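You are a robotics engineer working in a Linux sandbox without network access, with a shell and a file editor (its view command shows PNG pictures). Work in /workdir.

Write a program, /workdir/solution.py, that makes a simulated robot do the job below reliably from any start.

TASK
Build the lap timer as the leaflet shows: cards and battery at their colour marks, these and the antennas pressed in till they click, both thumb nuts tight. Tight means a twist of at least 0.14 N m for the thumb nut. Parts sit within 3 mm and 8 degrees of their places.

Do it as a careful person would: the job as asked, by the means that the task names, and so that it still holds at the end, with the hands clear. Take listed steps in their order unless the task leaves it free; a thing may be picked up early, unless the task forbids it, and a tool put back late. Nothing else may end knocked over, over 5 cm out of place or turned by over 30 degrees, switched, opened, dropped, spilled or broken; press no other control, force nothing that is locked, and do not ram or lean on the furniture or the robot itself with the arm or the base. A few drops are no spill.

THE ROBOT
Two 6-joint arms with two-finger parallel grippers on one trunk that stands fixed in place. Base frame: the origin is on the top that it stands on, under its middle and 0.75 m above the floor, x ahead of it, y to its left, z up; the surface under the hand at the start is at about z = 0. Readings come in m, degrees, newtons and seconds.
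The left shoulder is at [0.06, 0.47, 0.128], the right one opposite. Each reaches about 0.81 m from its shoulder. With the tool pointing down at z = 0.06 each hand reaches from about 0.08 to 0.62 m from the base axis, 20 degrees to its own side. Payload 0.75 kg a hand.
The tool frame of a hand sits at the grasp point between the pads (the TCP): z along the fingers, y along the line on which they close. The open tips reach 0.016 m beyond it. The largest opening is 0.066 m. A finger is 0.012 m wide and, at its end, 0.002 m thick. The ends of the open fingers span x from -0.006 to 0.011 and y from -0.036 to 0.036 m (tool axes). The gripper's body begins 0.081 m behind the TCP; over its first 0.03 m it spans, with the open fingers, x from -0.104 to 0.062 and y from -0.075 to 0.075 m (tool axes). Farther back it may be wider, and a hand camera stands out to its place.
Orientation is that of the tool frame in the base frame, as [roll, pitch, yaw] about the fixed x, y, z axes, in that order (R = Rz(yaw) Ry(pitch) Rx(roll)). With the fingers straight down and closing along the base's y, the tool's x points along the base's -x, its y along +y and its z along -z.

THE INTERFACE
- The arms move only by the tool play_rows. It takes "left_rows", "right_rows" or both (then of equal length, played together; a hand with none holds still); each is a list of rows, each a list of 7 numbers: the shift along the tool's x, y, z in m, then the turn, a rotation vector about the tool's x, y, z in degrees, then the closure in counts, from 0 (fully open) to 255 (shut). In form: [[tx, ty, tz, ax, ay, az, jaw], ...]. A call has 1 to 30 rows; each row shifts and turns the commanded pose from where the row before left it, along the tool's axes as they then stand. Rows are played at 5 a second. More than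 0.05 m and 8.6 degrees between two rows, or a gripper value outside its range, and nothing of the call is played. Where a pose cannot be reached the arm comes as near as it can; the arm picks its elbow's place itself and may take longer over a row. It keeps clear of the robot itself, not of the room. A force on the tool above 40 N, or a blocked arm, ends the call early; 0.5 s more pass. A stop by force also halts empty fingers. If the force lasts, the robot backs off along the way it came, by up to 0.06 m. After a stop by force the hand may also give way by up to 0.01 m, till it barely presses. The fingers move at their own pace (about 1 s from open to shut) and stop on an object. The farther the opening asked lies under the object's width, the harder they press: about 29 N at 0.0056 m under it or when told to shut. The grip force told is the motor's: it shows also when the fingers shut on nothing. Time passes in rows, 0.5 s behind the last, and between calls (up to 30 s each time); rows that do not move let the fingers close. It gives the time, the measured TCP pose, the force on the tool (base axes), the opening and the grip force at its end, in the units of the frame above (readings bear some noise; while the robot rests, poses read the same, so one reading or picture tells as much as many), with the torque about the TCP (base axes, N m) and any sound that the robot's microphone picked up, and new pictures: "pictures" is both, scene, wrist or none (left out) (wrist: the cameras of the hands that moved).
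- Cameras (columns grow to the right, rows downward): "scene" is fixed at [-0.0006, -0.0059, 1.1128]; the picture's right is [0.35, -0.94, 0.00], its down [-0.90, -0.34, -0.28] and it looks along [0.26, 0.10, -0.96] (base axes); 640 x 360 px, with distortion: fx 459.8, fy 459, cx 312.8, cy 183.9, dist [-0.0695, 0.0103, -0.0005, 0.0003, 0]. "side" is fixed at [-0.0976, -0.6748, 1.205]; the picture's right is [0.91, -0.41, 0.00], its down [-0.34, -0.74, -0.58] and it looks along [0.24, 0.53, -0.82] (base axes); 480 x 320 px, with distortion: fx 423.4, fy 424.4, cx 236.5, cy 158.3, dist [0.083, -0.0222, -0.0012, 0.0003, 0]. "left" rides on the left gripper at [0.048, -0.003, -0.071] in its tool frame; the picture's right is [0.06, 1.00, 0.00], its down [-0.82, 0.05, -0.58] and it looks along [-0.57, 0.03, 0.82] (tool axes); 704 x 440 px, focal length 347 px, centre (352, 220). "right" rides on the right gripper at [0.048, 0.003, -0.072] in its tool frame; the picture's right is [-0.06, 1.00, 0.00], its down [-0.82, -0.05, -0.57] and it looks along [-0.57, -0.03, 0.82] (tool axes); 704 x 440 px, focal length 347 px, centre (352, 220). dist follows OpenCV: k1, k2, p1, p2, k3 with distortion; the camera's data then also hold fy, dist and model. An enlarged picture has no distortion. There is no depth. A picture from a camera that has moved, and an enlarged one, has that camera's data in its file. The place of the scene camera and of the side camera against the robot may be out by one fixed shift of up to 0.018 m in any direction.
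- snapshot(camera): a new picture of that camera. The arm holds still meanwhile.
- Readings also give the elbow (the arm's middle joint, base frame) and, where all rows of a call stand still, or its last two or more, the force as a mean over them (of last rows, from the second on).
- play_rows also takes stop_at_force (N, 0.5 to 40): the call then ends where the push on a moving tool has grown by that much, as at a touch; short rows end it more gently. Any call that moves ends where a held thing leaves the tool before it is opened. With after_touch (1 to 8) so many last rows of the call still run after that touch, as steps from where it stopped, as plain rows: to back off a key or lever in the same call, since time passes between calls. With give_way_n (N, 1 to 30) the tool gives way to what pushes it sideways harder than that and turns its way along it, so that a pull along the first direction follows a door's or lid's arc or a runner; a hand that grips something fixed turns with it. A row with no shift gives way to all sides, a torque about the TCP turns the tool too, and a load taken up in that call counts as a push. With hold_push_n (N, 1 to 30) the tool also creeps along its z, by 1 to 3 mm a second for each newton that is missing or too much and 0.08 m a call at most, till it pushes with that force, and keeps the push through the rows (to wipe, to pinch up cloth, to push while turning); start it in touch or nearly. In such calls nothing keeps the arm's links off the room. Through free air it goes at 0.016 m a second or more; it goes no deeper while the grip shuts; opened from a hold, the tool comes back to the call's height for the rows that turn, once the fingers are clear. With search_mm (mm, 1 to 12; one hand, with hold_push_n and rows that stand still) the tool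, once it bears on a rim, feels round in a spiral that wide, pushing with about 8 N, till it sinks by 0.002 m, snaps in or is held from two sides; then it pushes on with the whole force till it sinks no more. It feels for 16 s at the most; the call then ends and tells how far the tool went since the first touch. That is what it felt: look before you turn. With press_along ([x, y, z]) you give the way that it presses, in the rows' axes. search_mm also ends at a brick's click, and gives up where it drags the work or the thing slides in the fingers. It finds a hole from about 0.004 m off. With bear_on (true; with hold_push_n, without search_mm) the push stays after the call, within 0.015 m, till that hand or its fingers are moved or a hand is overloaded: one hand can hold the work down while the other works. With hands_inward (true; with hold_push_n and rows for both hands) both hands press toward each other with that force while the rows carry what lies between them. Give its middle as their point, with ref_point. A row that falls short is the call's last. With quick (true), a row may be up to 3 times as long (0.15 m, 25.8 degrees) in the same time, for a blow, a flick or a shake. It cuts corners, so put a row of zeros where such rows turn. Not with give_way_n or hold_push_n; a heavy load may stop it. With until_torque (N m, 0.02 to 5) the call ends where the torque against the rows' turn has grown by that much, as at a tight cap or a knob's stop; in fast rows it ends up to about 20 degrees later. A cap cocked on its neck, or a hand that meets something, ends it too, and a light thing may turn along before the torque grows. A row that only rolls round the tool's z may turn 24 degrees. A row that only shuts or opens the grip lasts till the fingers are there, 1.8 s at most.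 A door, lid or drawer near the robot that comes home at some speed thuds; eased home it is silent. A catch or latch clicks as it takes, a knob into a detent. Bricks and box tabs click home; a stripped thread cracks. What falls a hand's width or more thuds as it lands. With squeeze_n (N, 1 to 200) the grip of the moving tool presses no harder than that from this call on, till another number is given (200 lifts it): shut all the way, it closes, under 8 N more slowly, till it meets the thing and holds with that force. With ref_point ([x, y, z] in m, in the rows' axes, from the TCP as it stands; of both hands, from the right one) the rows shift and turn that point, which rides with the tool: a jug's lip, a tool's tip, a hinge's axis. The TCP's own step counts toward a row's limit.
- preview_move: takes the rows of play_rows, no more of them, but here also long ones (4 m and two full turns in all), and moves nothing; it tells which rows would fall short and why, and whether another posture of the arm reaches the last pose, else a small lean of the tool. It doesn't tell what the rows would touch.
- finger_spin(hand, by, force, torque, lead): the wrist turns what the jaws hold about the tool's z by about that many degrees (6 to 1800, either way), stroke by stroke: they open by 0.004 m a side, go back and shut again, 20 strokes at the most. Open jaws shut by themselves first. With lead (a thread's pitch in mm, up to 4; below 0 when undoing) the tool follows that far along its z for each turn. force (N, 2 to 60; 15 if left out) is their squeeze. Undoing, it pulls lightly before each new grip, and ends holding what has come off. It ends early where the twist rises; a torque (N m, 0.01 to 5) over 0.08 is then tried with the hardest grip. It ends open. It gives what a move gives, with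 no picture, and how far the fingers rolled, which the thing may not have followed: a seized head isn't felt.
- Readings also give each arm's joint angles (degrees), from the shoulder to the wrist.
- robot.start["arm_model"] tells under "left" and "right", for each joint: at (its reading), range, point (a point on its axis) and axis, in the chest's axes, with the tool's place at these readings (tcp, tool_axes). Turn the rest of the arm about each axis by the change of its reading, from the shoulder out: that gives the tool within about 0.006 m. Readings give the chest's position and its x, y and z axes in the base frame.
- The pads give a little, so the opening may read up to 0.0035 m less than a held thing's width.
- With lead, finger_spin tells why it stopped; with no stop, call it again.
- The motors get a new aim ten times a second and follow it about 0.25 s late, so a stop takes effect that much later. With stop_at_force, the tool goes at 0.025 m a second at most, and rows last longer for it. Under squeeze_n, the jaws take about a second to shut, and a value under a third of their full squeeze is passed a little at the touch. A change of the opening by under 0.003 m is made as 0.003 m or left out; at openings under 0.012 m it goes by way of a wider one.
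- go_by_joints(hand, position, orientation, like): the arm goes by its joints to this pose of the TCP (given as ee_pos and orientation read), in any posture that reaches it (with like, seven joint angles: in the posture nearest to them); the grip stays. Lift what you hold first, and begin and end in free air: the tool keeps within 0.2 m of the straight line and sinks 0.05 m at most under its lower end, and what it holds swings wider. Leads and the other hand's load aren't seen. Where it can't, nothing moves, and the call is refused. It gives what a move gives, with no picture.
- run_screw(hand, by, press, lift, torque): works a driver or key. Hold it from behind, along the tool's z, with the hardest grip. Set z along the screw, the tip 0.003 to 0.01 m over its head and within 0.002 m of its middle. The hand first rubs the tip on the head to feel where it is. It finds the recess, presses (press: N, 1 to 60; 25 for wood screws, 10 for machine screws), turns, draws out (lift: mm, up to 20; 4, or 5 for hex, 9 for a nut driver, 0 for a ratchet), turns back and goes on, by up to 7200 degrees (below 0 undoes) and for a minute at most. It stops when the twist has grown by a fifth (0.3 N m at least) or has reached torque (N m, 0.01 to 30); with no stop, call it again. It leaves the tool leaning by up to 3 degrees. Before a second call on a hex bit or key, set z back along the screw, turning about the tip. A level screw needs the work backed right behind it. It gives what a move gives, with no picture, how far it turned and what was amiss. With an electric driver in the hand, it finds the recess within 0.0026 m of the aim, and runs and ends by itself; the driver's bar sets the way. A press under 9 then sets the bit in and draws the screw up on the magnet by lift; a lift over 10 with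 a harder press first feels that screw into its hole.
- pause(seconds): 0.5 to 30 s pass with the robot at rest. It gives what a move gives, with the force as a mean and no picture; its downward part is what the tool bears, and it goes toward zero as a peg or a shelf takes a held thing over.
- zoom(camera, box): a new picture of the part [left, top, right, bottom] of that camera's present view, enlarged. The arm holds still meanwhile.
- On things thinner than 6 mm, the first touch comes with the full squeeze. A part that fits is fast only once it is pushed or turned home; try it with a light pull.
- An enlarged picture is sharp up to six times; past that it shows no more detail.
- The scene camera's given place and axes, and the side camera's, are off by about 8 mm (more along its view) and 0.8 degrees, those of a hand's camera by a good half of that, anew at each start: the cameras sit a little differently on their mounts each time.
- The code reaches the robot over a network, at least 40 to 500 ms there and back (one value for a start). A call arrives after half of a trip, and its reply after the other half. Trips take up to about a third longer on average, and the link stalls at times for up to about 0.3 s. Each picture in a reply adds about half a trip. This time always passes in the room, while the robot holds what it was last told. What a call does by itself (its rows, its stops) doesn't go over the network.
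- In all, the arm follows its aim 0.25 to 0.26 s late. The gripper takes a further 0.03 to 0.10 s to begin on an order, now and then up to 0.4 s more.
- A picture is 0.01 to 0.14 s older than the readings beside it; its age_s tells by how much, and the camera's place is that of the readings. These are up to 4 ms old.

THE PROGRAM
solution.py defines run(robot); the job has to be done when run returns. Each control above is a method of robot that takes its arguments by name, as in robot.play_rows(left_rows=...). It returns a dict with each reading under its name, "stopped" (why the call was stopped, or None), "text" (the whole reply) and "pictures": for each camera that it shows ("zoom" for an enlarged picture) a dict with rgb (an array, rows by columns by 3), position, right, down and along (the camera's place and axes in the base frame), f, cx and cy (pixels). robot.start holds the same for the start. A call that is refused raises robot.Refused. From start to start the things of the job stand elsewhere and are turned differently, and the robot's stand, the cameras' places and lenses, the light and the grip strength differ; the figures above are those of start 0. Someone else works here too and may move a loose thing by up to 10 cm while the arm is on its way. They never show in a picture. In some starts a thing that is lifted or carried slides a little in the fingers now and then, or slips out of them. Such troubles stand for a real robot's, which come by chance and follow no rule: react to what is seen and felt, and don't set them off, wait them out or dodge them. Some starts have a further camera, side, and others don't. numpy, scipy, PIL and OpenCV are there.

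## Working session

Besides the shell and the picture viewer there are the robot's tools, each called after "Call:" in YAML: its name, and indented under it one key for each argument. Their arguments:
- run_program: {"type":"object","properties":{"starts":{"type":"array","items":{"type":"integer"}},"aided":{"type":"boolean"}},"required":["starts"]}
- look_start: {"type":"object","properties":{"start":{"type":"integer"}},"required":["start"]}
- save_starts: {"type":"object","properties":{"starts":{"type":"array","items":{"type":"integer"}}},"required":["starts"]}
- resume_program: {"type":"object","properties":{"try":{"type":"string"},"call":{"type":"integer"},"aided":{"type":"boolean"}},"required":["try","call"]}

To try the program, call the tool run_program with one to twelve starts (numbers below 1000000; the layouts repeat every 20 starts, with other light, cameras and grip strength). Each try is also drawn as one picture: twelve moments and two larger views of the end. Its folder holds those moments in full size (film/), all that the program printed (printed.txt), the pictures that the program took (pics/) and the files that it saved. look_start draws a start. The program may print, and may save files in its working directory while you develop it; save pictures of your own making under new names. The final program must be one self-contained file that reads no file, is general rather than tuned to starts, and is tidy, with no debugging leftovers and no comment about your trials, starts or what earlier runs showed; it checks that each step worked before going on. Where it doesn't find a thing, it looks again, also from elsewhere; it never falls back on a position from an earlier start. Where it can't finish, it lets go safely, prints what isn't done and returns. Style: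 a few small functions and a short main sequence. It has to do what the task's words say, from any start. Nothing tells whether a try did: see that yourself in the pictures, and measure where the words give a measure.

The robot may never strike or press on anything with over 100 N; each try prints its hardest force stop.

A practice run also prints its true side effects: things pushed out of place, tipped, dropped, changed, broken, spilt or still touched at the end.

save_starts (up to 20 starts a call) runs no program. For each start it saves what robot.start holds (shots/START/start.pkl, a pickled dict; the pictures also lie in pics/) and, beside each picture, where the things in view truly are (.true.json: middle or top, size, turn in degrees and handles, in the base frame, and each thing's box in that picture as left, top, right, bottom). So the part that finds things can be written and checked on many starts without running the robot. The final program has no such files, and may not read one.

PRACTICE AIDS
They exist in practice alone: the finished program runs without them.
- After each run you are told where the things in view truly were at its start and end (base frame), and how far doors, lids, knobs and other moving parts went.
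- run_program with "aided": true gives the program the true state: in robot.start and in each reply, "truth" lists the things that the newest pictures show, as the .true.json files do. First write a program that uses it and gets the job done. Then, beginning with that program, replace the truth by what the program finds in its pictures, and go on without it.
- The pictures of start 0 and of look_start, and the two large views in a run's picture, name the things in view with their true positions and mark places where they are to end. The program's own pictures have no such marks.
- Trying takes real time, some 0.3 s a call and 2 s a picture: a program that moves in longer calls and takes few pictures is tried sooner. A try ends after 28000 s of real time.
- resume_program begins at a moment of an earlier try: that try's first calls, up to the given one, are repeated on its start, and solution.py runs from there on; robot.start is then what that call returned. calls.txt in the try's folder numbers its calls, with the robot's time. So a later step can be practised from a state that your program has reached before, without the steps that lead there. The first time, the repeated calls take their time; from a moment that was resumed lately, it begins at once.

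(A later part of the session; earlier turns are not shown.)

Call:
run_program:
  starts: [0,20]
  aided: true

```text
start 0: the program ran to its end; ended at 327 s after 209 calls; force stops 0; side effects: none; picture: runs/011_start0/film.png
truly, at the start (base frame, m): timer base middle [0.346, 0.02, 0.031], turned -90.0 degrees; timer cover middle [0.461, 0.395, 0.02], turned 115.0 degrees; receiver card middle [0.265, 0.308, 0.025], turned -159.0 degrees; receiver card middle [0.238, 0.379, 0.025], turned -159.0 degrees; receiver card middle [0.279, 0.273, 0.026], turned -159.0 degrees; receiver card middle [0.251, 0.344, 0.025], turned -159.0 degrees; timer battery middle [0.203, 0.129, 0.011], turned -56.0 degrees; thumb nut middle [0.401, -0.19, 0.007], turned 154.0 degrees; thumb nut middle [0.124, -0.289, 0.007], turned 78.0 degrees; antenna middle [0.342, -0.206, 0.043], turned 177.0 degrees; antenna middle [0.34, -0.253, 0.043], turned 177.0 degrees; antenna middle [0.337, -0.301, 0.043], turned 177.0 degrees; antenna middle [0.334, -0.349, 0.043], turned 177.0 degrees; antenna holder middle [0.338, -0.277, 0.007], turned -93.0 degrees; card holder middle [0.269, 0.306, 0.007], turned -69.0 degrees; leaflet middle [0.577, 0.006, 0.133], turned -86.0 degrees
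truly, at the end (base frame, m): timer base middle [0.346, 0.02, 0.031], turned -90.0 degrees; timer cover middle [0.461, 0.395, 0.02], turned 115.0 degrees; receiver card middle [0.265, 0.308, 0.025], turned -159.0 degrees; receiver card middle [0.238, 0.379, 0.025], turned -159.0 degrees; receiver card middle [0.279, 0.273, 0.026], turned -159.0 degrees; receiver card middle [0.251, 0.344, 0.025], turned -159.0 degrees; timer battery middle [0.203, 0.129, 0.011], turned -56.0 degrees; thumb nut middle [0.401, -0.19, 0.007], turned 154.0 degrees; thumb nut middle [0.124, -0.289, 0.007], turned 78.0 degrees; antenna middle [0.342, -0.206, 0.043], turned 177.0 degrees; antenna middle [0.34, -0.253, 0.043], turned 177.0 degrees; antenna middle [0.337, -0.301, 0.043], turned 177.0 degrees; antenna middle [0.334, -0.349, 0.043], turned 177.0 degrees; card holder middle [0.269, 0.306, 0.007], turned -69.0 degrees; antenna holder middle [0.338, -0.277, 0.007], turned -93.0 degrees; leaflet middle [0.577, 0.006, 0.133], turned -86.0 degrees

start 20: the program ran to its end; ended at 335 s after 209 calls; force stops 0; side effects: none; picture: runs/011_start20/film.png
truly, at the start (base frame, m): timer base middle [0.346, 0.02, 0.031], turned -90.0 degrees; timer cover middle [0.461, 0.395, 0.02], turned 115.0 degrees; receiver card middle [0.265, 0.308, 0.025], turned -159.0 degrees; receiver card middle [0.238, 0.379, 0.025], turned -159.0 degrees; receiver card middle [0.279, 0.273, 0.026], turned -159.0 degrees; receiver card middle [0.251, 0.344, 0.025], turned -159.0 degrees; timer battery middle [0.203, 0.129, 0.011], turned -56.0 degrees; thumb nut middle [0.401, -0.19, 0.007], turned 154.0 degrees; thumb nut middle [0.124, -0.289, 0.007], turned 78.0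 degrees; antenna middle [0.342, -0.206, 0.043], turned 177.0 degrees; antenna middle [0.34, -0.253, 0.043], turned 177.0 degrees; antenna middle [0.337, -0.301, 0.043], turned 177.0 degrees; antenna middle [0.334, -0.349, 0.043], turned 177.0 degrees; card holder middle [0.269, 0.306, 0.007], turned -69.0 degrees; antenna holder middle [0.338, -0.277, 0.007], turned -93.0 degrees; leaflet middle [0.577, 0.006, 0.133], turned -86.0 degrees
truly, at the end (base frame, m): timer base middle [0.346, 0.02, 0.031], turned -90.0 degrees; timer cover middle [0.461, 0.395, 0.02], turned 115.0 degrees; receiver card middle [0.265, 0.308, 0.025], turned -159.0 degrees; receiver card middle [0.238, 0.379, 0.025], turned -159.0 degrees; receiver card middle [0.279, 0.273, 0.026], turned -159.0 degrees; receiver card middle [0.251, 0.344, 0.025], turned -159.0 degrees; timer battery middle [0.203, 0.129, 0.011], turned -56.0 degrees; thumb nut middle [0.401, -0.19, 0.007], turned 154.0 degrees; thumb nut middle [0.124, -0.289, 0.007], turned 78.0 degrees; antenna middle [0.342, -0.206, 0.043], turned 177.0 degrees; antenna middle [0.34, -0.253, 0.043], turned 177.0 degrees; antenna middle [0.337, -0.301, 0.043], turned 177.0 degrees; antenna middle [0.334, -0.349, 0.043], turned 177.0 degrees; card holder middle [0.269, 0.306, 0.007], turned -69.0 degrees; antenna holder middle [0.338, -0.277, 0.007], turned -93.0 degrees; leaflet middle [0.577, 0.006, 0.133], turned -86.0 degrees
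```

```bash
cd /workdir; cat runs/011_start0/log.txt | tr -d ',' ; echo; cat runs/011_start20/log.txt | tr -d ',' | head -10; cat runs/009_start0/log.txt | grep -v "  base\|cal pos" | cut -c1-260 | head -60
```

```text
V1 2.2s [1.2 -0.7 11.3] [-0.4 -1.6 10.6] [0.6 3.0 -0.8] [-0.5 -0.2 0.4] [-0.2 -1.0 -3.4] [-0.4 0.5 -4.0] [0.6 0.0 -1.2] [-1.0 1.5 -6.4]
V2 2.6s [0.6 0.1 0.5] [0.8 -0.1 0.7] [-0.0 -0.6 3.2] [-1.8 1.0 -1.2] [1.0 -1.0 5.4] [0.2 0.6 -2.4] [0.5 -0.2 0.4] [-0.1 -1.2 2.7]
V3 2.6s [1.2 -0.3 9.5] [-1.1 -0.4 7.4] [0.5 0.4 0.9] [0.8 0.4 2.1] [-0.7 -0.5 0.2] [-0.0 0.2 -1.3] [0.8 -0.4 -2.5] [-1.2 -0.6 0.6]
V4 2.2s [1.6 -1.2 12.2] [-2.2 1.4 3.5] [1.1 -1.3 5.3] [0.4 1.0 -1.8] [0.9 -0.1 -0.7] [-0.9 -0.4 -1.5] [-0.3 -0.5 -0.4] [0.4 0.5 -0.3]
up [ 0.     0.04  -2.362 -0.     2.322  0.   ] lag [ 0.325 -1.307 -0.465 -0.093  0.157  0.002]
V1 2.2s [-0.4 -0.7 1.9] [-0.1 -0.3 2.1] [1.4 1.5 0.7] [0.3 -0.1 -0.5] [-1.1 -0.4 -1.5] [0.1 -1.6 0.3] [0.6 0.8 -0.7] [-1.3 0.7 -0.8]
V2 2.6s [1.2 -0.7 2.2] [-0.5 0.2 0.6] [-0.3 -0.0 -2.0] [0.5 -0.6 0.5] [-0.7 1.1 1.1] [0.5 -0.2 2.2] [-0.1 -1.5 0.1] [-0.2 0.6 -2.5]
V3 2.5s [0.4 -1.0 1.8] [-0.1 0.8 0.5] [0.1 -0.7 1.2] [0.1 0.4 -0.4] [0.2 -0.3 1.2] [-0.1 0.4 -1.1] [-0.1 -0.5 0.1] [-0.0 0.8 -1.0]
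V4 2.2s [0.7 -1.5 2.2] [-0.1 1.2 -0.2] [0.0 -0.6 0.5] [-0.1 1.8 -0.7] [-0.4 -0.5 -0.7] [1.1 0.1 1.6] [-0.3 -0.1 -1.3] [0.2 0.4 0.4]
up [ 0.    -0.596 -1.562  0.     2.157  0.   ] lag [ 0.158 -0.469  0.224  0.021 -0.204 -0.166]
V1 2.2s [1.2 0.9 0.9] [0.1 -1.9 6.7] [-0.8 0.5 0.2] [0.6 1.5 0.0] [1.9 0.7 1.2] [-2.5 -0.5 -0.6] [-0.5 -0.8 1.0] [1.9 -0.3 3.5]
V2 2.6s [1.4 0.4 2.1] [-0.7 0.5 -0.2] [-0.3 -1.1 2.6] [2.5 -0.1 4.1] [-2.2 0.8 -2.5] [0.4 -1.2 2.3] [-1.0 0.5 -2.9] [1.3 -0.1 2.0]
V3 2.5s [2.1 0.3 1.9] [-0.5 -1.0 2.8] [-0.1 0.4 0.4] [-0.9 0.1 -0.3] [0.4 0.2 2.6] [0.4 -0.5 2.9] [-0.2 0.7 -1.6] [0.3 -0.2 2.1]
V4 2.2s [1.6 -1.0 3.3] [-1.3 1.0 0.0] [-0.4 0.1 0.0] [0.4 0.2 0.4] [1.4 0.2 0.6] [0.2 0.1 -2.2] [0.1 -1.0 2.0] [-1.7 -0.3 -0.5]
up [ 0.    -0.244 -1.88  -0.327  1.927  0.953] lag [ 0.366 -0.654 -0.149  0.383 -0.082 -0.303]
V1 2.2s [2.1 0.0 -1.5] [0.2 0.3 0.6] [-1.9 -0.4 -0.4] [0.9 0.6 -0.6] [0.8 0.7 -0.5] [-2.5 0.3 -0.1] [2.4 -0.4 1.7] [-1.0 -1.0 -0.8]
V2 2.6s [1.3 0.8 -1.7] [0.9 -0.8 -1.7] [-1.4 0.6 1.0] [0.5 -0.4 1.4] [0.4 0.5 0.3] [-0.1 1.3 0.5] [-0.2 -0.5 -1.6] [-0.1 0.5 0.5]
V3 2.6s [1.0 -0.6 -1.1] [0.2 0.9 0.0] [0.7 -0.2 0.4] [-1.0 -0.4 -0.3] [0.3 0.0 -0.6] [-0.1 -0.1 0.4] [-0.1 0.2 -0.2] [-0.1 -0.5 0.3]
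V4 2.2s [1.5 -0.4 -1.6] [-0.8 0.3 0.0] [1.0 -0.6 -0.5] [0.2 1.1 0.4] [-0.5 -1.7 1.4] [0.3 1.9 -0.1] [-1.1 0.1 0.1] [0.4 -0.0 -1.1]
up [ 0.    -1.051 -1.728 -0.505  2.745  0.663] lag [ 0.153 -0.134  0.047  0.192 -0.322 -0.581]

V1 2.2s [1.7 -0.3 9.0] [-0.8 0.5 4.5] [-0.6 -1.0 6.2] [0.1 0.4 -3.4] [-0.1 -0.3 -2.2] [-0.5 -0.5 -1.9] [0.4 0.0 -2.8] [1.5 1.0 -1.3]
V2 2.6s [0.7 0.3 -2.5] [1.3 -0.8 5.9] [-1.0 0.1 1.1] [0.6 -0.7 4.5] [-0.6 0.8 -1.4] [0.1 -0.1 -0.4] [-0.3 -0.3 0.0] [0.0 0.1 -0.5]
V3 2.7s [1.5 -0.3 6.9] [0.5 -0.2 9.2] [-1.3 -0.0 3.3] [0.1 -0.4 1.0] [-0.2 -0.2 -4.4] [0.7 0.8 -0.5] [-0.9 -0.6 1.5] [-0.2 -0.0 -1.7]
V4 2.2s [0.9 -0.6 15.3] [0.4 -1.1 4.5] [-1.2 0.9 -2.7] [0.9 0.2 1.7] [-1.0 -0.3 0.1] [1.0 -0.4 0.1] [0.0 -0.9 0.5] [0.5 1.1 -0.4]
up [ 0.     0.04  -2.362 -0.     2.322  0.   ] lag [ 0.155 -1.55  -0.572  0.266  0.17  -0.083]
V1 2.2s [0.9 -1.4 3.0] [-0.1 -0.1 1.7] [-0.3 0.6 0.8] [0.1 -1.0 1.1] [0.4 0.1 -1.3] [-0.4 0.6 -1.0] [0.7 0.3 -0.7] [-1.0 -0.8 -0.2]
V2 2.7s [1.3 -1.3 3.4] [-1.4 0.3 -0.4] [0.5 0.0 -0.1] [1.1 -0.0 2.1] [-0.9 -0.2 -1.1] [-0.4 -0.5 -0.6] [0.8 0.4 1.6] [-0.1 -1.7 -1.7]
V3 2.7s [1.1 -0.9 2.9] [-0.9 -0.2 2.4] [0.8 0.1 1.5] [-0.0 0.0 -0.7] [-0.3 -0.1 -1.4] [-0.2 0.0 -0.7] [-0.0 -0.4 0.3] [-0.2 0.2 -1.3]
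V4 2.3s [0.5 -1.4 1.8] [-0.4 0.5 1.3] [1.0 0.1 -0.9] [0.0 0.8 1.0] [-0.1 -0.2 -0.9] [0.2 0.1 0.6] [-0.2 -0.6 0.7] [-0.4 0.6 -0.3]
up [ 0.    -0.596 -1.562  0.     2.157  0.   ] lag [ 0.36  -0.39   0.038 -0.189 -0.06   0.013]
    3 snapshot None ['taken']
    5 snapshot None ['taken']
    7 snapshot None ['taken']
    9 snapshot None ['taken']
    11 snapshot None ['taken']
    15 snapshot None ['taken']
  see blue 83 0.9 [0.4 0.2 1.4 0.  0.  0. ] sd [0.36 0.69 1.2  0.97 0.71 0.43]
16 t22.4 settle pos [283.9 273.1  65.7] err [ 1.7 -0.6  0.3] [ 0.2  0.3 -0. ] F [1.6, -0.7, 3.1] w 0.03 0.1
17 t23.2 settle pos [282.8 273.1  65.1] err [ 0.6 -0.7 -0.3] [-0.  -0.3  0.1] F [5.8, -2.6, 0.5] w 0.03 0.2
    18 snapshot None ['taken']
  see blue 88 0.85 [ 0.1 -0.3  0.3  0.1  0.   0.2] sd [0.27 0.48 0.71 0.68 0.55 0.33]
19 t24.4 settle pos [281.9 272.3  44.2] err [-0.  -1.2  0.5] [-0.2  0.2  0. ] F [0.9, -0.9, 2.8] w 0.03 0.0
20 t25.3 settle pos [282.1 273.9  42.7] err [ 0.3  0.3 -0.9] [ 0.1 -0.2  0. ] F [5.1, -3.2, -1.5] w 0.03 0.1
    21 snapshot None ['taken']
  see blue 98 0.82 [ 0.  -0.5  0.2  0.1  0.1  0.3] sd [0.23 0.43 0.5  0.68 0.48 0.26]
22 t26.7 shut pos [282.1 274.   43. ] err [ 0.6  0.7 -0.8] [-0.2 -0.1 -0.2] F [3.8, -2.7, -0.8] w 0.0078 29.1
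    23 snapshot None ['taken']
  see blue_shut 103 0.86 [-0.2 -0.1  0.2  0.2 -0.4 -0.2] sd [0.32 0.81 0.6  2.21 0.65 0.28]
H [ 0.1 -0.9  1.1  0.2 -0.2 -0. ]
24 t28.4 lifted pos [282.8 273.   93. ] F [-0.9, -0.6, -3.7] w 0.0078 28.9
    25 snapshot None ['taken']
  see blue_held 104 0.87 [ 0.1  1.6 -0.6  3.4 -0.4 -0.1] sd [0.31 0.29 0.57 1.29 0.65 0.35]
H [ 0.3  0.6  0.4  3.6 -0.5 -0.1]
    28 snapshot None ['taken']
29 t33.4 settle pos [331.2  28.9  53.6] err [-1.1  1.3 -3.1] [0.2 0.1 0.1] F [2.2, -5.1, 3.0] w 0.0078 28.6
30 t34.2 settle pos [332.5  27.5  57.6] err [ 0.2 -0.   1. ] [ 0.1 -0.1  0.1] F [-6.3, 8.7, -1.3] w 0.0078 28.9
    31 snapshot None ['taken']
  see blue_held 109 0.91 [-0.1 -0.3  0.4  0.   0.2 -0.2] sd [0.27 0.54 0.53 1.55 0.54 0.35]
H [ 0.2  0.3  0.9  3.6 -0.3 -0.3]
32 t35.3 settle pos [332.7  27.5  52.8] err [-0.  -0.1 -1.4] [-0.  -0.1 -0.1] F [2.0, -5.0, 4.4] w 0.0076 28.7
    33 play_rows stopped in row 5 (left hand): it sank and bears again, or is held from two sides; the commanded pose is now the measured one ['the left tool went since the first touch: [0.0001, 0.0002, -0.0047]', 'heard: snap', 'stopped in row 5 (left hand): 
33 t46.7 pushed pos [332.7  27.5  46.7] err [ 0.1 -0.1  2.5] [-0.6  0.  -0.2] F [-3.0, 3.8, -2.4] w 0.0078 29.3
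34 t48.3 pause pos [332.7  27.5  46.7] err [ 0.1 -0.1  2.5] [-0.6  0.  -0.2] F [-2.9, 3.5, -2.9] w 0.0078 29.2
    35 snapshot None ['taken']
  see blue_in 102 0.85 [ 0.1 -0.2  0.5  0.1 -0.1 -0.1] sd [0.36 0.83 0.62 2.39 0.73 0.36]
36 t49.6 open pos [332.2  27.3  46.8] err [-0.4 -0.3  2.6] [-0.6  0.1 -0.3] F [-1.6, 1.1, 0.6] w 0.0297 0.1
37 t50.8 up45 pos [332.7  26.8  80.1] err [ 0.  -0.8 35.9] [ 0.6  0.9 -0.7] F [-0.5, 0.6, -4.1] w 0.0297 0.0
    39 snapshot None ['taken']
  see blue_seated 58 0.71 [ 0.2  0.8  2.9 -0.4 -0.3  0. ] sd [0.79 1.21 1.83 2.77 1.57 0.6 ]
    44 snapshot None ['taken']
  see orange 79 0.89 [-1.4  0.3  0.6  0.3 -0.1 -0.4] sd [0.35 0.44 1.12 0.91 0.71 0.49]
45 t59.0 settle pos [254.7 346.1  66.2] err [ 1.3 -0.3  1.6] [-0.  -0.1  0.3] F [1.5, 0.4, 2.5] w 0.0297 0.1
46 t59.8 settle pos [254.9 345.8  64.8] err [ 1.5 -0.6  0.1] [-0.  -0.1  0.2] F [1.8, -0.7, 2.8] w 0.0297 0.1
    47 snapshot None ['taken']
  see orange 75 0.73 [ 0.1  0.1 -0.2  0.3  0.1 -0.3] sd [0.24 0.27 0.63 0.64 0.48 0.37]
48 t61.0 settle pos [253.4 347.4  43. ] err [-0.1  1.1  0.6] [-0.1  0.1  0.2] F [1.9, 0.7, 3.4] w 0.0297 0.0
49 t61.8 settle pos [254.4 346.7  42.2] err [ 0.9  0.5 -0.3] [-0.1 -0.2 -0.1] F [-1.6, 2.5, -0.5] w 0.0297 0.1
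50 t62.6 settle pos [253.8 346.4  42.3] err [ 0.4  0.2 -0.2] [-0.  -0.2 -0.2] F [-1.2, 2.7, 0.1] w 0.0297 0.0
    51 snapshot None ['taken']
  see orange 78 0.65 [ 0.1  0.5 -0.3  0.2  0.1 -0. ] sd [0.22 0.26 0.44 0.66 0.45 0.36]
52 t64.1 shut pos [253.1 346.9  42.5] err [-0.7  0.7  0.3] [-0.1  0.2 -0.2] F [-1.3, 1.8, 0.4] w 0.0078 29.3
    53 snapshot None ['taken']
  see orange_shut 76 0.63 [-0.6 -0.1  1.1  2.8 -0.2 -0. ] sd [0.28 0.19 0.65 1.38 0.6  0.33]
H [ 0.2  0.5  0.8  2.9 -0.2  0.1]
54 t65.7 lifted pos [251.9 347.1  94.7] F [-0.7, 0.6, -4.7] w 0.0078 29.2
    55 snapshot None ['taken']
  see orange_held 75 0.62 [-0.3 -0.1  1.   1.9  0.7  0. ] sd [0.31 0.17 0.61 1.17 0.66 0.33]
H [-0.1  0.4  1.8  4.9  0.5  0.1]
    58 snapshot None ['taken']
59 t71.2 settle pos [333.6  -8.5  54.3] err [ 0.5 -0.2 -1. ] [0.3 0.3 0.2] F [4.9, -8.3, 0.7] w 0.0078 29.0
```

```bash
cd /workdir && cat runs/009_start0/log.txt | grep -v "  base\|cal pos\|snapshot" | sed -n 48,120p | cut -c1-420; grep -n "hold_push\|search" runs/009_start0/solution.py | cut -c1-250
```

```text
65 t78.8 open pos [333.7  -8.9  34.3] err [ 0.3 -0.6 -8.5] [-1.1 -0.8 -0. ] F [0.6, -1.6, 2.7] w 0.0297 0.1
66 t80.0 up45 pos [332.4  -7.5  65. ] err [-1.   0.8 22.1] [ 0.3  0.1 -0.5] F [-2.9, 5.2, -2.1] w 0.0297 0.0
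  see orange_seated 57 0.71 [ 0.1  0.3  3.7 -0.6  0.2 -0. ] sd [0.74 1.23 1.89 2.74 1.49 0.6 ]
  see yellow 62 0.91 [-2.9 -0.9 -0.2  0.2 -0.7 -0.6] sd [0.27 0.27 1.   0.83 0.56 0.4 ]
74 t88.4 settle pos [239.2 381.6  63.9] err [ 0.5 -1.1  0.2] [ 0.1 -0.   0.2] F [0.6, -2.0, 1.7] w 0.0297 0.1
75 t89.2 settle pos [238.9 382.1  63.9] err [ 0.2 -0.6  0.1] [-0.3 -0.3  0. ] F [4.0, -3.2, -0.5] w 0.0297 0.1
  see yellow 65 0.63 [ 0.1 -0.2 -0.2  0.2  0.  -0.1] sd [0.25 0.27 0.65 0.65 0.49 0.4 ]
77 t90.4 settle pos [238.3 382.8  41.9] err [-0.3  0.3  0.3] [-0.1 -0.2  0.2] F [1.7, 0.6, 3.0] w 0.0297 0.1
  see yellow 65 0.54 [ 0.4  0.6  0.1  0.  -0.1 -0.1] sd [0.21 0.21 0.44 0.67 0.42 0.31]
79 t91.9 shut pos [237.4 382.5  40. ] err [-1.9  0.1 -1.7] [0.2 0.2 0.4] F [1.3, 0.2, 2.3] w 0.0076 29.4
  see yellow_shut 103 0.86 [-0.7 -0.5  1.1  3.5  0.1  0.5] sd [0.26 0.18 0.56 1.28 0.54 0.31]
H [ 0.2  1.3  2.7  3.6 -0.1  0.1]
81 t93.5 lifted pos [239.3 381.4  94.2] F [-0.3, 1.0, -4.0] w 0.0076 29.1
  see yellow_held 105 0.88 [-0.1 -0.   0.6  1.4  0.3  0.1] sd [0.28 0.17 0.55 1.13 0.58 0.32]
H [0.1 1.3 3.3 5.1 0.1 0.2]
86 t98.7 settle pos [331.8  61.1  52.5] err [-0.5  0.4 -1.2] [0.2 0.3 0.2] F [1.0, -1.1, 3.5] w 0.0076 29.2
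  see yellow_held 85 0.71 [-0.1 -0.2  0.3 -0.1  0.2  0. ] sd [0.35 0.58 0.53 1.58 0.72 0.34]
H [-0.1  1.1  3.6  5.   0.4  0.2]
88 t99.7 settle pos [332.2  60.7  51.1] err [-0.2  0.1 -0.3] [0.4 0.  0.1] F [4.3, -5.3, 5.2] w 0.0076 29.0
    89 play_rows None ['the left tool went since the first touch: [0.0009, 0.0013, -0.001]']
89 t117.0 pushed pos [333.   61.9  50.4] err [0.6 1.2 9. ] [-0.6  0.1 -1.5] F [-12.6, 10.2, 14.5] w 0.0076 29.1
90 t118.6 pause pos [333.1  61.9  50.4] err [0.7 1.2 9. ] [-0.6  0.1 -1.5] F [-12.0, 10.2, 13.4] w 0.0076 29.3
  see yellow_in 94 0.78 [-0.1  0.1  0.2  0.   0.1 -0. ] sd [0.25 0.51 0.51 1.63 0.51 0.29]
92 t120.1 open pos [346.3  70.6  39. ] err [13.8 10.  -2.4] [ 0.3 -0.2 -0.2] F [-3.7, 3.9, 1.3] w 0.0297 0.1
93 t121.3 up45 pos [346.3  70.4  70.1] err [13.8  9.7 28.7] [ 1.6  0.9 -0.7] F [-0.3, 0.3, -3.4] w 0.0297 0.1
  see yellow_seated 35 0.54 [-2.9  1.   0.9 -0.6 -1.5 -2. ] sd [0.37 1.47 2.71 2.76 0.81 0.72]
9:    for col,off,mode in(('blue',(0,0),'search'),('orange',(0,0),'push'),('yellow',(3,0),'search')):
30:        if mode=='search': a.play([[0]*6+[255]]*5,hold_push_n=20,search_mm=5,pictures='wrist')
31:        else: a.play([[0]*6+[255]]*15,hold_push_n=15,pictures='wrist')
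```

```bash
cd /workdir && cat runs/009_start0/log.txt | grep -v "  base\|cal pos\|snapshot" | sed -n 38,48p | cut -c1-420; cat runs/010_start20/log.txt | grep -v "  base\|cal pos\|snapshot\|stopped in" | sed -n 28,75p | cut -c1-160; ls runs/009_start0/ runs/010_start20
```

```text
  see orange_held 75 0.62 [-0.3 -0.1  1.   1.9  0.7  0. ] sd [0.31 0.17 0.61 1.17 0.66 0.33]
H [-0.1  0.4  1.8  4.9  0.5  0.1]
59 t71.2 settle pos [333.6  -8.5  54.3] err [ 0.5 -0.2 -1. ] [0.3 0.3 0.2] F [4.9, -8.3, 0.7] w 0.0078 29.0
  see orange_held 66 0.55 [ 0.3 -0.3  0.4 -0.1 -0.5 -0.4] sd [0.29 0.56 0.59 1.61 0.61 0.36]
H [ 0.1  0.   2.1  4.8 -0.  -0.3]
61 t72.3 settle pos [333.3  -8.1  51.4] err [-0.1  0.2 -1.5] [-0.3 -0.1 -0.2] F [7.7, -12.7, 1.5] w 0.0078 28.9
    62 play_rows None ['heard: snap']
62 t75.9 pushed pos [333.4  -8.1  46.4] err [-0.   0.2  3.5] [-1.3 -0.9 -0.1] F [-0.2, 0.6, 17.0] w 0.0078 29.1
63 t77.5 pause pos [333.4  -8.2  46.3] err [-0.   0.1  3.5] [-1.3 -1.  -0.1] F [0.2, 1.3, 16.6] w 0.0078 29.0
  see orange_in 66 0.55 [-0.5 -0.3  0.4 -0.1  1.2  0.2] sd [0.39 0.84 0.73 2.44 0.82 0.38]
65 t78.8 open pos [333.7  -8.9  34.3] err [ 0.3 -0.6 -8.5] [-1.1 -0.8 -0. ] F [0.6, -1.6, 2.7] w 0.0297 0.1
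OFFSET (2.2, 0)
57 t85.6 settle pos [327.2 -53.8  64.1] err [0.4 1.  6.2] [ 0.9 -0.7 -0.2] F [-0.9, 0.2, 1.6] w 0.0208 33.1
58 t86.5 settle pos [326.7 -54.1  60.4] err [-0.1  0.6  2.6] [ 0.6 -0.3 -0. ] F [-3.0, -3.5, -0.2] w 0.0208 32.9
59 t87.5 settle pos [327.4 -56.   56.5] err [ 0.6 -1.3 -1.3] [-0.1 -0.1  0.1] F [-5.6, -7.2, 0.2] w 0.0208 33.4
60 t88.3 settle pos [326.1 -55.7  56.4] err [-0.7 -1.  -1.4] [-0.1  0.3 -0.3] F [-5.1, -8.1, -0.3] w 0.0208 33.2
61 t89.2 settle pos [326.5 -55.   56.5] err [-0.3 -0.3 -1.3] [ 0.1 -0.   0. ] F [-1.8, -3.0, 1.4] w 0.0208 32.6
62 t91.5 pressed pos [325.7 -55.2  47.7] err [-1.2 -0.4 -0.1] [ 0.  -0.   0.3] F [-4.4, -6.6, -1.9] w 0.0208 33.3
63 t92.7 open pos [325.  -55.8  50.8] err [-0.6 -0.7  3.1] [-0.5  0.4  0.1] F [-2.7, -5.1, -0.2] w 0.0399 0.1
64 t94.2 away pos [328.6 -52.1  94.3] F [1.3, 1.4, -4.5] w 0.0399 0.2
  see ant 74 0.82 [-0.1 -0.1 -0.3  0.1  0.1 -0. ] sd [0.32 0.28 0.95 0.29 0.36 0.01]
70 t102.1 settle pos [ 344.9 -203.8  103.7] err [ 0.6 -0.3  1. ] [ 0.2 -0.   0.1] F [-0.4, 0.8, 2.5] w 0.0399 0.1
  see ant 89 0.85 [ 0.2 -0.1  0.1 -0.   0.1 -0. ] sd [0.25 0.22 0.61 0.23 0.28 0.  ]
72 t104.1 settle pos [ 344.5 -204.2   78.6] err [-0.1 -0.8 -0.2] [ 0.1 -0.  -0.1] F [0.7, -0.9, 3.2] w 0.0399 0.1
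73 t105.4 shut pos [ 344.6 -204.3   78.1] err [ 0.  -0.9 -0.8] [ 0.1 -0.1 -0.1] F [1.1, -0.9, 3.6] w 0.0165 32.8
74 t106.9 lifted pos [ 340.8 -206.9  119.3] F [1.3, 0.1, -3.1] w 0.0165 33.1
  see ant_held 83 0.74 [ 1.5  0.6 -1.5  0.4 -0.8  0. ] sd [0.28 0.14 0.8  0.2  0.3  0.3 ]
  H [-1.1  0.2 -1.1 -0.3 -1.  -0.1]
  see ant_held 77 0.7 [-0.   0.5 -2.   0.4  0.2  0. ] sd [0.32 0.15 0.79 0.2  0.36 0.3 ]
  H [-1.3  0.2  0.9 -0.4 -0.8 -0. ]
OFFSET (3, 0)
79 t113.2 settle pos [384.3 -62.8  88.8] err [-0.9 -0.1 -4.5] [-0.6  0.4 -0.1] F [7.5, 10.3, 0.1] w 0.0165 33.0
80 t114.0 settle pos [384.4 -63.3  89. ] err [-0.8 -0.6 -4.3] [-0.5  0.2 -0.1] F [5.3, 7.4, -1.3] w 0.0165 32.9
81 t114.9 settle pos [385.1 -62.3  90. ] err [-0.1  0.4 -3.3] [-0.1 -0.   0. ] F [4.9, 6.9, -1.6] w 0.0165 33.0
82 t115.7 settle pos [385.1 -62.1  90.5] err [-0.1  0.6 -2.8] [ 0.1 -0.   0. ] F [5.1, 7.8, -1.2] w 0.0165 32.8
83 t116.6 settle pos [385.4 -61.8  90.8] err [ 0.2  0.9 -2.5] [ 0.1 -0.1  0. ] F [6.2, 8.5, -0.4] w 0.0165 33.2
84 t120.1 pressed pos [393.7 -50.6  85.9] err [ 8.5 12.2  3.5] [ 5.1 -3.7  0. ] F [-0.7, -0.4, -0.1] w 0.0165 32.8
85 t121.2 back pos [386.  -60.7 105.9] err [ 0.8  2.  23.5] [ 1.2 -0.8  0. ] F [-6.9, -7.7, -1.2] w 0.0165 32.9
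  see ant_held 30 0.24 [-0.7 -0.2  1.8 -0.1  1.  -0. ] sd [1.68 0.25 1.01 0.25 1.81 0.3 ]
  H [-1.5 -0.1 -0.8  0.1  0.3  0. ]
OFFSET (2.2, 0)
87 t123.1 settle pos [385.1 -60.4  95.6] err [0.3 1.8 4. ] [ 0.5 -0.5 -0. ] F [2.3, 5.4, 1.5] w 0.0165 32.8
88 t123.9 settle pos [385.  -61.   95.2] err [0.2 1.2 3.5] [ 0.3 -0.3  0.1] F [0.1, 0.9, 0.1] w 0.0165 32.8
89 t124.8 settle pos [385.1 -61.1  95.1] err [0.3 1.1 3.4] [ 0.3 -0.3  0.1] F [0.9, 1.7, 0.8] w 0.0165 32.9
90 t125.6 settle pos [384.8 -61.9  95.2] err [-0.   0.3  3.5] [ 0.2 -0.2  0. ] F [-3.7, -3.1, -1.2] w 0.0165 33.2
91 t126.4 settle pos [384.7 -62.   95.2] err [-0.1  0.2  3.5] [ 0.1 -0.1  0. ] F [-4.8, -4.1, -1.2] w 0.0165 33.0
92 t129.7 pressed pos [388.3 -56.5  54.6] err [  3.5   5.7 -26.1] [ 1.4 -1.   0. ] F [0.3, 1.0, 0.9] w 0.0165 32.1
93 t130.9 open pos [386.5 -58.9  50.3] err [-1.7 -2.4 -4.2] [-0.6  0.5  0. ] F [0.2, 1.7, 2.2] w 0.0403 0.1
94 t132.6 away pos [389.  -57.1 101.4] F [0.7, 0.9, -3.9] w 0.0403 0.0
  see ant 130 0.96 [-3.8 -0.  -0.5 -0.2 -0.   0. ] sd [0.52 0.13 0.5  0.19 0.51 0.01]
100 t140.2 settle pos [ 327.1 -268.6   98.2] err [ 0.1 -0.5 -0.2] [ 0.1  0.1 -0.1] F [-0.1, -0.5, 3.1] w 0.0403 0.0
  see ant 148 0.94 [-0.3  0.1  0.3  0.1 -0.  -0. ] sd [0.43 0.11 0.33 0.16 0.42 0.  ]
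102 t142.3 settle pos [ 333.4 -258.6   77.4] err [-2.3 -0.8 -1.7] [ 0.1  0.4 -0. ] F [-1.5, -1.8, 2.0] w 0.0403 0.1
103 t143.2 settle pos [ 333.7 -258.3   77. ] err [-2.  -0.5 -2.1] [0.1 0.2 0.2] F [-2.7, -2.3, 1.4] w 0.0403 0.0
104 t144.0 settle pos [ 333.8 -258.4   77.6] err [-1.9 -0.6 -1.5] [0.1 0.2 0.2] F [3.7, -0.1, -3.6] w 0.0403 0.1
105 t145.2 shut pos [ 333.8 -258.4   77.7] err [-1.9 -0.6 -1.4] [0.  0.1 0.1] F [3.6, 1.0, 0.0] w 0.0165 32.8
106 t146.8 lifted pos [ 331.2 -260.9  123.7] F [1.3, 0.2, -4.9] w 0.0165 32.6
  see ant_held 144 0.88 [-0.  -0.9  0.2 -0.8 -0.1 -0. ] sd [0.31 0.1  0.26 0.16 0.46 0.3 ]
  H [-2.9 -0.6 -1.5  0.8 -0.3 -0.3]
runs/009_start0/:
calls.txt
d000_base.jpg
d001_base.jpg
d002_base.jpg
d003_base.jpg
d004_base.jpg
d005_blue.jpg
d006_blue.jpg
d007_blue.jpg
d008_blue_shut.jpg
d009_blue_held.jpg
d010_base.jpg
d011_base.jpg
d012_blue_held.jpg
d013_blue_in.jpg
d014_base.jpg
d015_blue_seated.jpg
d016_orange.jpg
d017_orange.jpg
d018_orange.jpg
d019_orange_shut.jpg
d020_orange_held.jpg
d021_base.jpg
d022_base.jpg
d023_orange_held.jpg
d024_orange_in.jpg
d025_base.jpg
d026_orange_seated.jpg
d027_yellow.jpg
d028_yellow.jpg
d029_yellow.jpg
d030_yellow_shut.jpg
d031_yellow_held.jpg
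d032_base.jpg
d033_base.jpg
d034_yellow_held.jpg
d035_yellow_in.jpg
d036_base.jpg
d037_yellow_seated.jpg
film
film.png
log.pk
log.txt
pics
printed.txt
solution.py

runs/010_start20:
calls.txt
d000_base.jpg
d001_base.jpg
d002_base.jpg
d003_base.jpg
d004_base.jpg
d005_base.jpg
d006_base.jpg
d007_base.jpg
d008_base.jpg
d009_base.jpg
d010_bat.jpg
d011_bat.jpg
d012_bat_held.jpg
d013_bat_h.jpg
d014_bat_taker.jpg
d015_bat_b.jpg
d016_base.jpg
d017_bat_held.jpg
d018_ant.jpg
d019_ant.jpg
d020_ant_held.jpg
d021_base.jpg
d022_ant_held.jpg
d023_ant_held.jpg
d024_ant.jpg
d025_ant.jpg
d026_ant_held.jpg
d027_base.jpg
d028_ant_held.jpg
d029_ant_held.jpg
d030_ant_held.jpg
film
film.png
log.pk
log.txt
pics
printed.txt
solution.py
```

```bash
cd /workdir && ls runs/010_start20/pics | head -50 | tr '\n' ' '; python3 - <<'EOF'
import cv2,glob
f=sorted(glob.glob('/workdir/runs/010_start40/pics/*left.png'))
print(f[:8])
ims=[cv2.imread(x) for x in f[1:6]]
cv2.imwrite('/workdir/v/a.png',cv2.resize(ims[3],None,fx=2,fy=2,interpolation=cv2.INTER_CUBIC))
EOF
```

```text
000_left.json 000_left.png 000_right.json 000_right.png 000_scene.json 000_scene.png 000_side.json 000_side.png 003_left.json 003_left.png 006_left.json 006_left.png 008_left.json 008_left.png 011_left.json 011_left.png 014_left.json 014_left.png 017_right.json 017_right.png 020_right.json 020_right.png 023_right.json 023_right.png 025_right.json 025_right.png 028_right.json 028_right.png 034_left.json 034_left.png 037_left.json 037_left.png 042_left.json 042_left.png 044_left.json 044_left.png 048_right.json 048_right.png 055_zoom.json 055_zoom.png 056_left.json 056_left.png 057_right.json 057_right.png 066_right.json 066_right.png 070_right.json 070_right.png 085_right.json 085_right.png ['/workdir/runs/010_start40/pics/000_left.png',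 '/workdir/runs/010_start40/pics/003_left.png', '/workdir/runs/010_start40/pics/006_left.png', '/workdir/runs/010_start40/pics/008_left.png', '/workdir/runs/010_start40/pics/011_left.png', '/workdir/runs/010_start40/pics/014_left.png', '/workdir/runs/010_start40/pics/034_left.png', '/workdir/runs/010_start40/pics/037_left.png']
```

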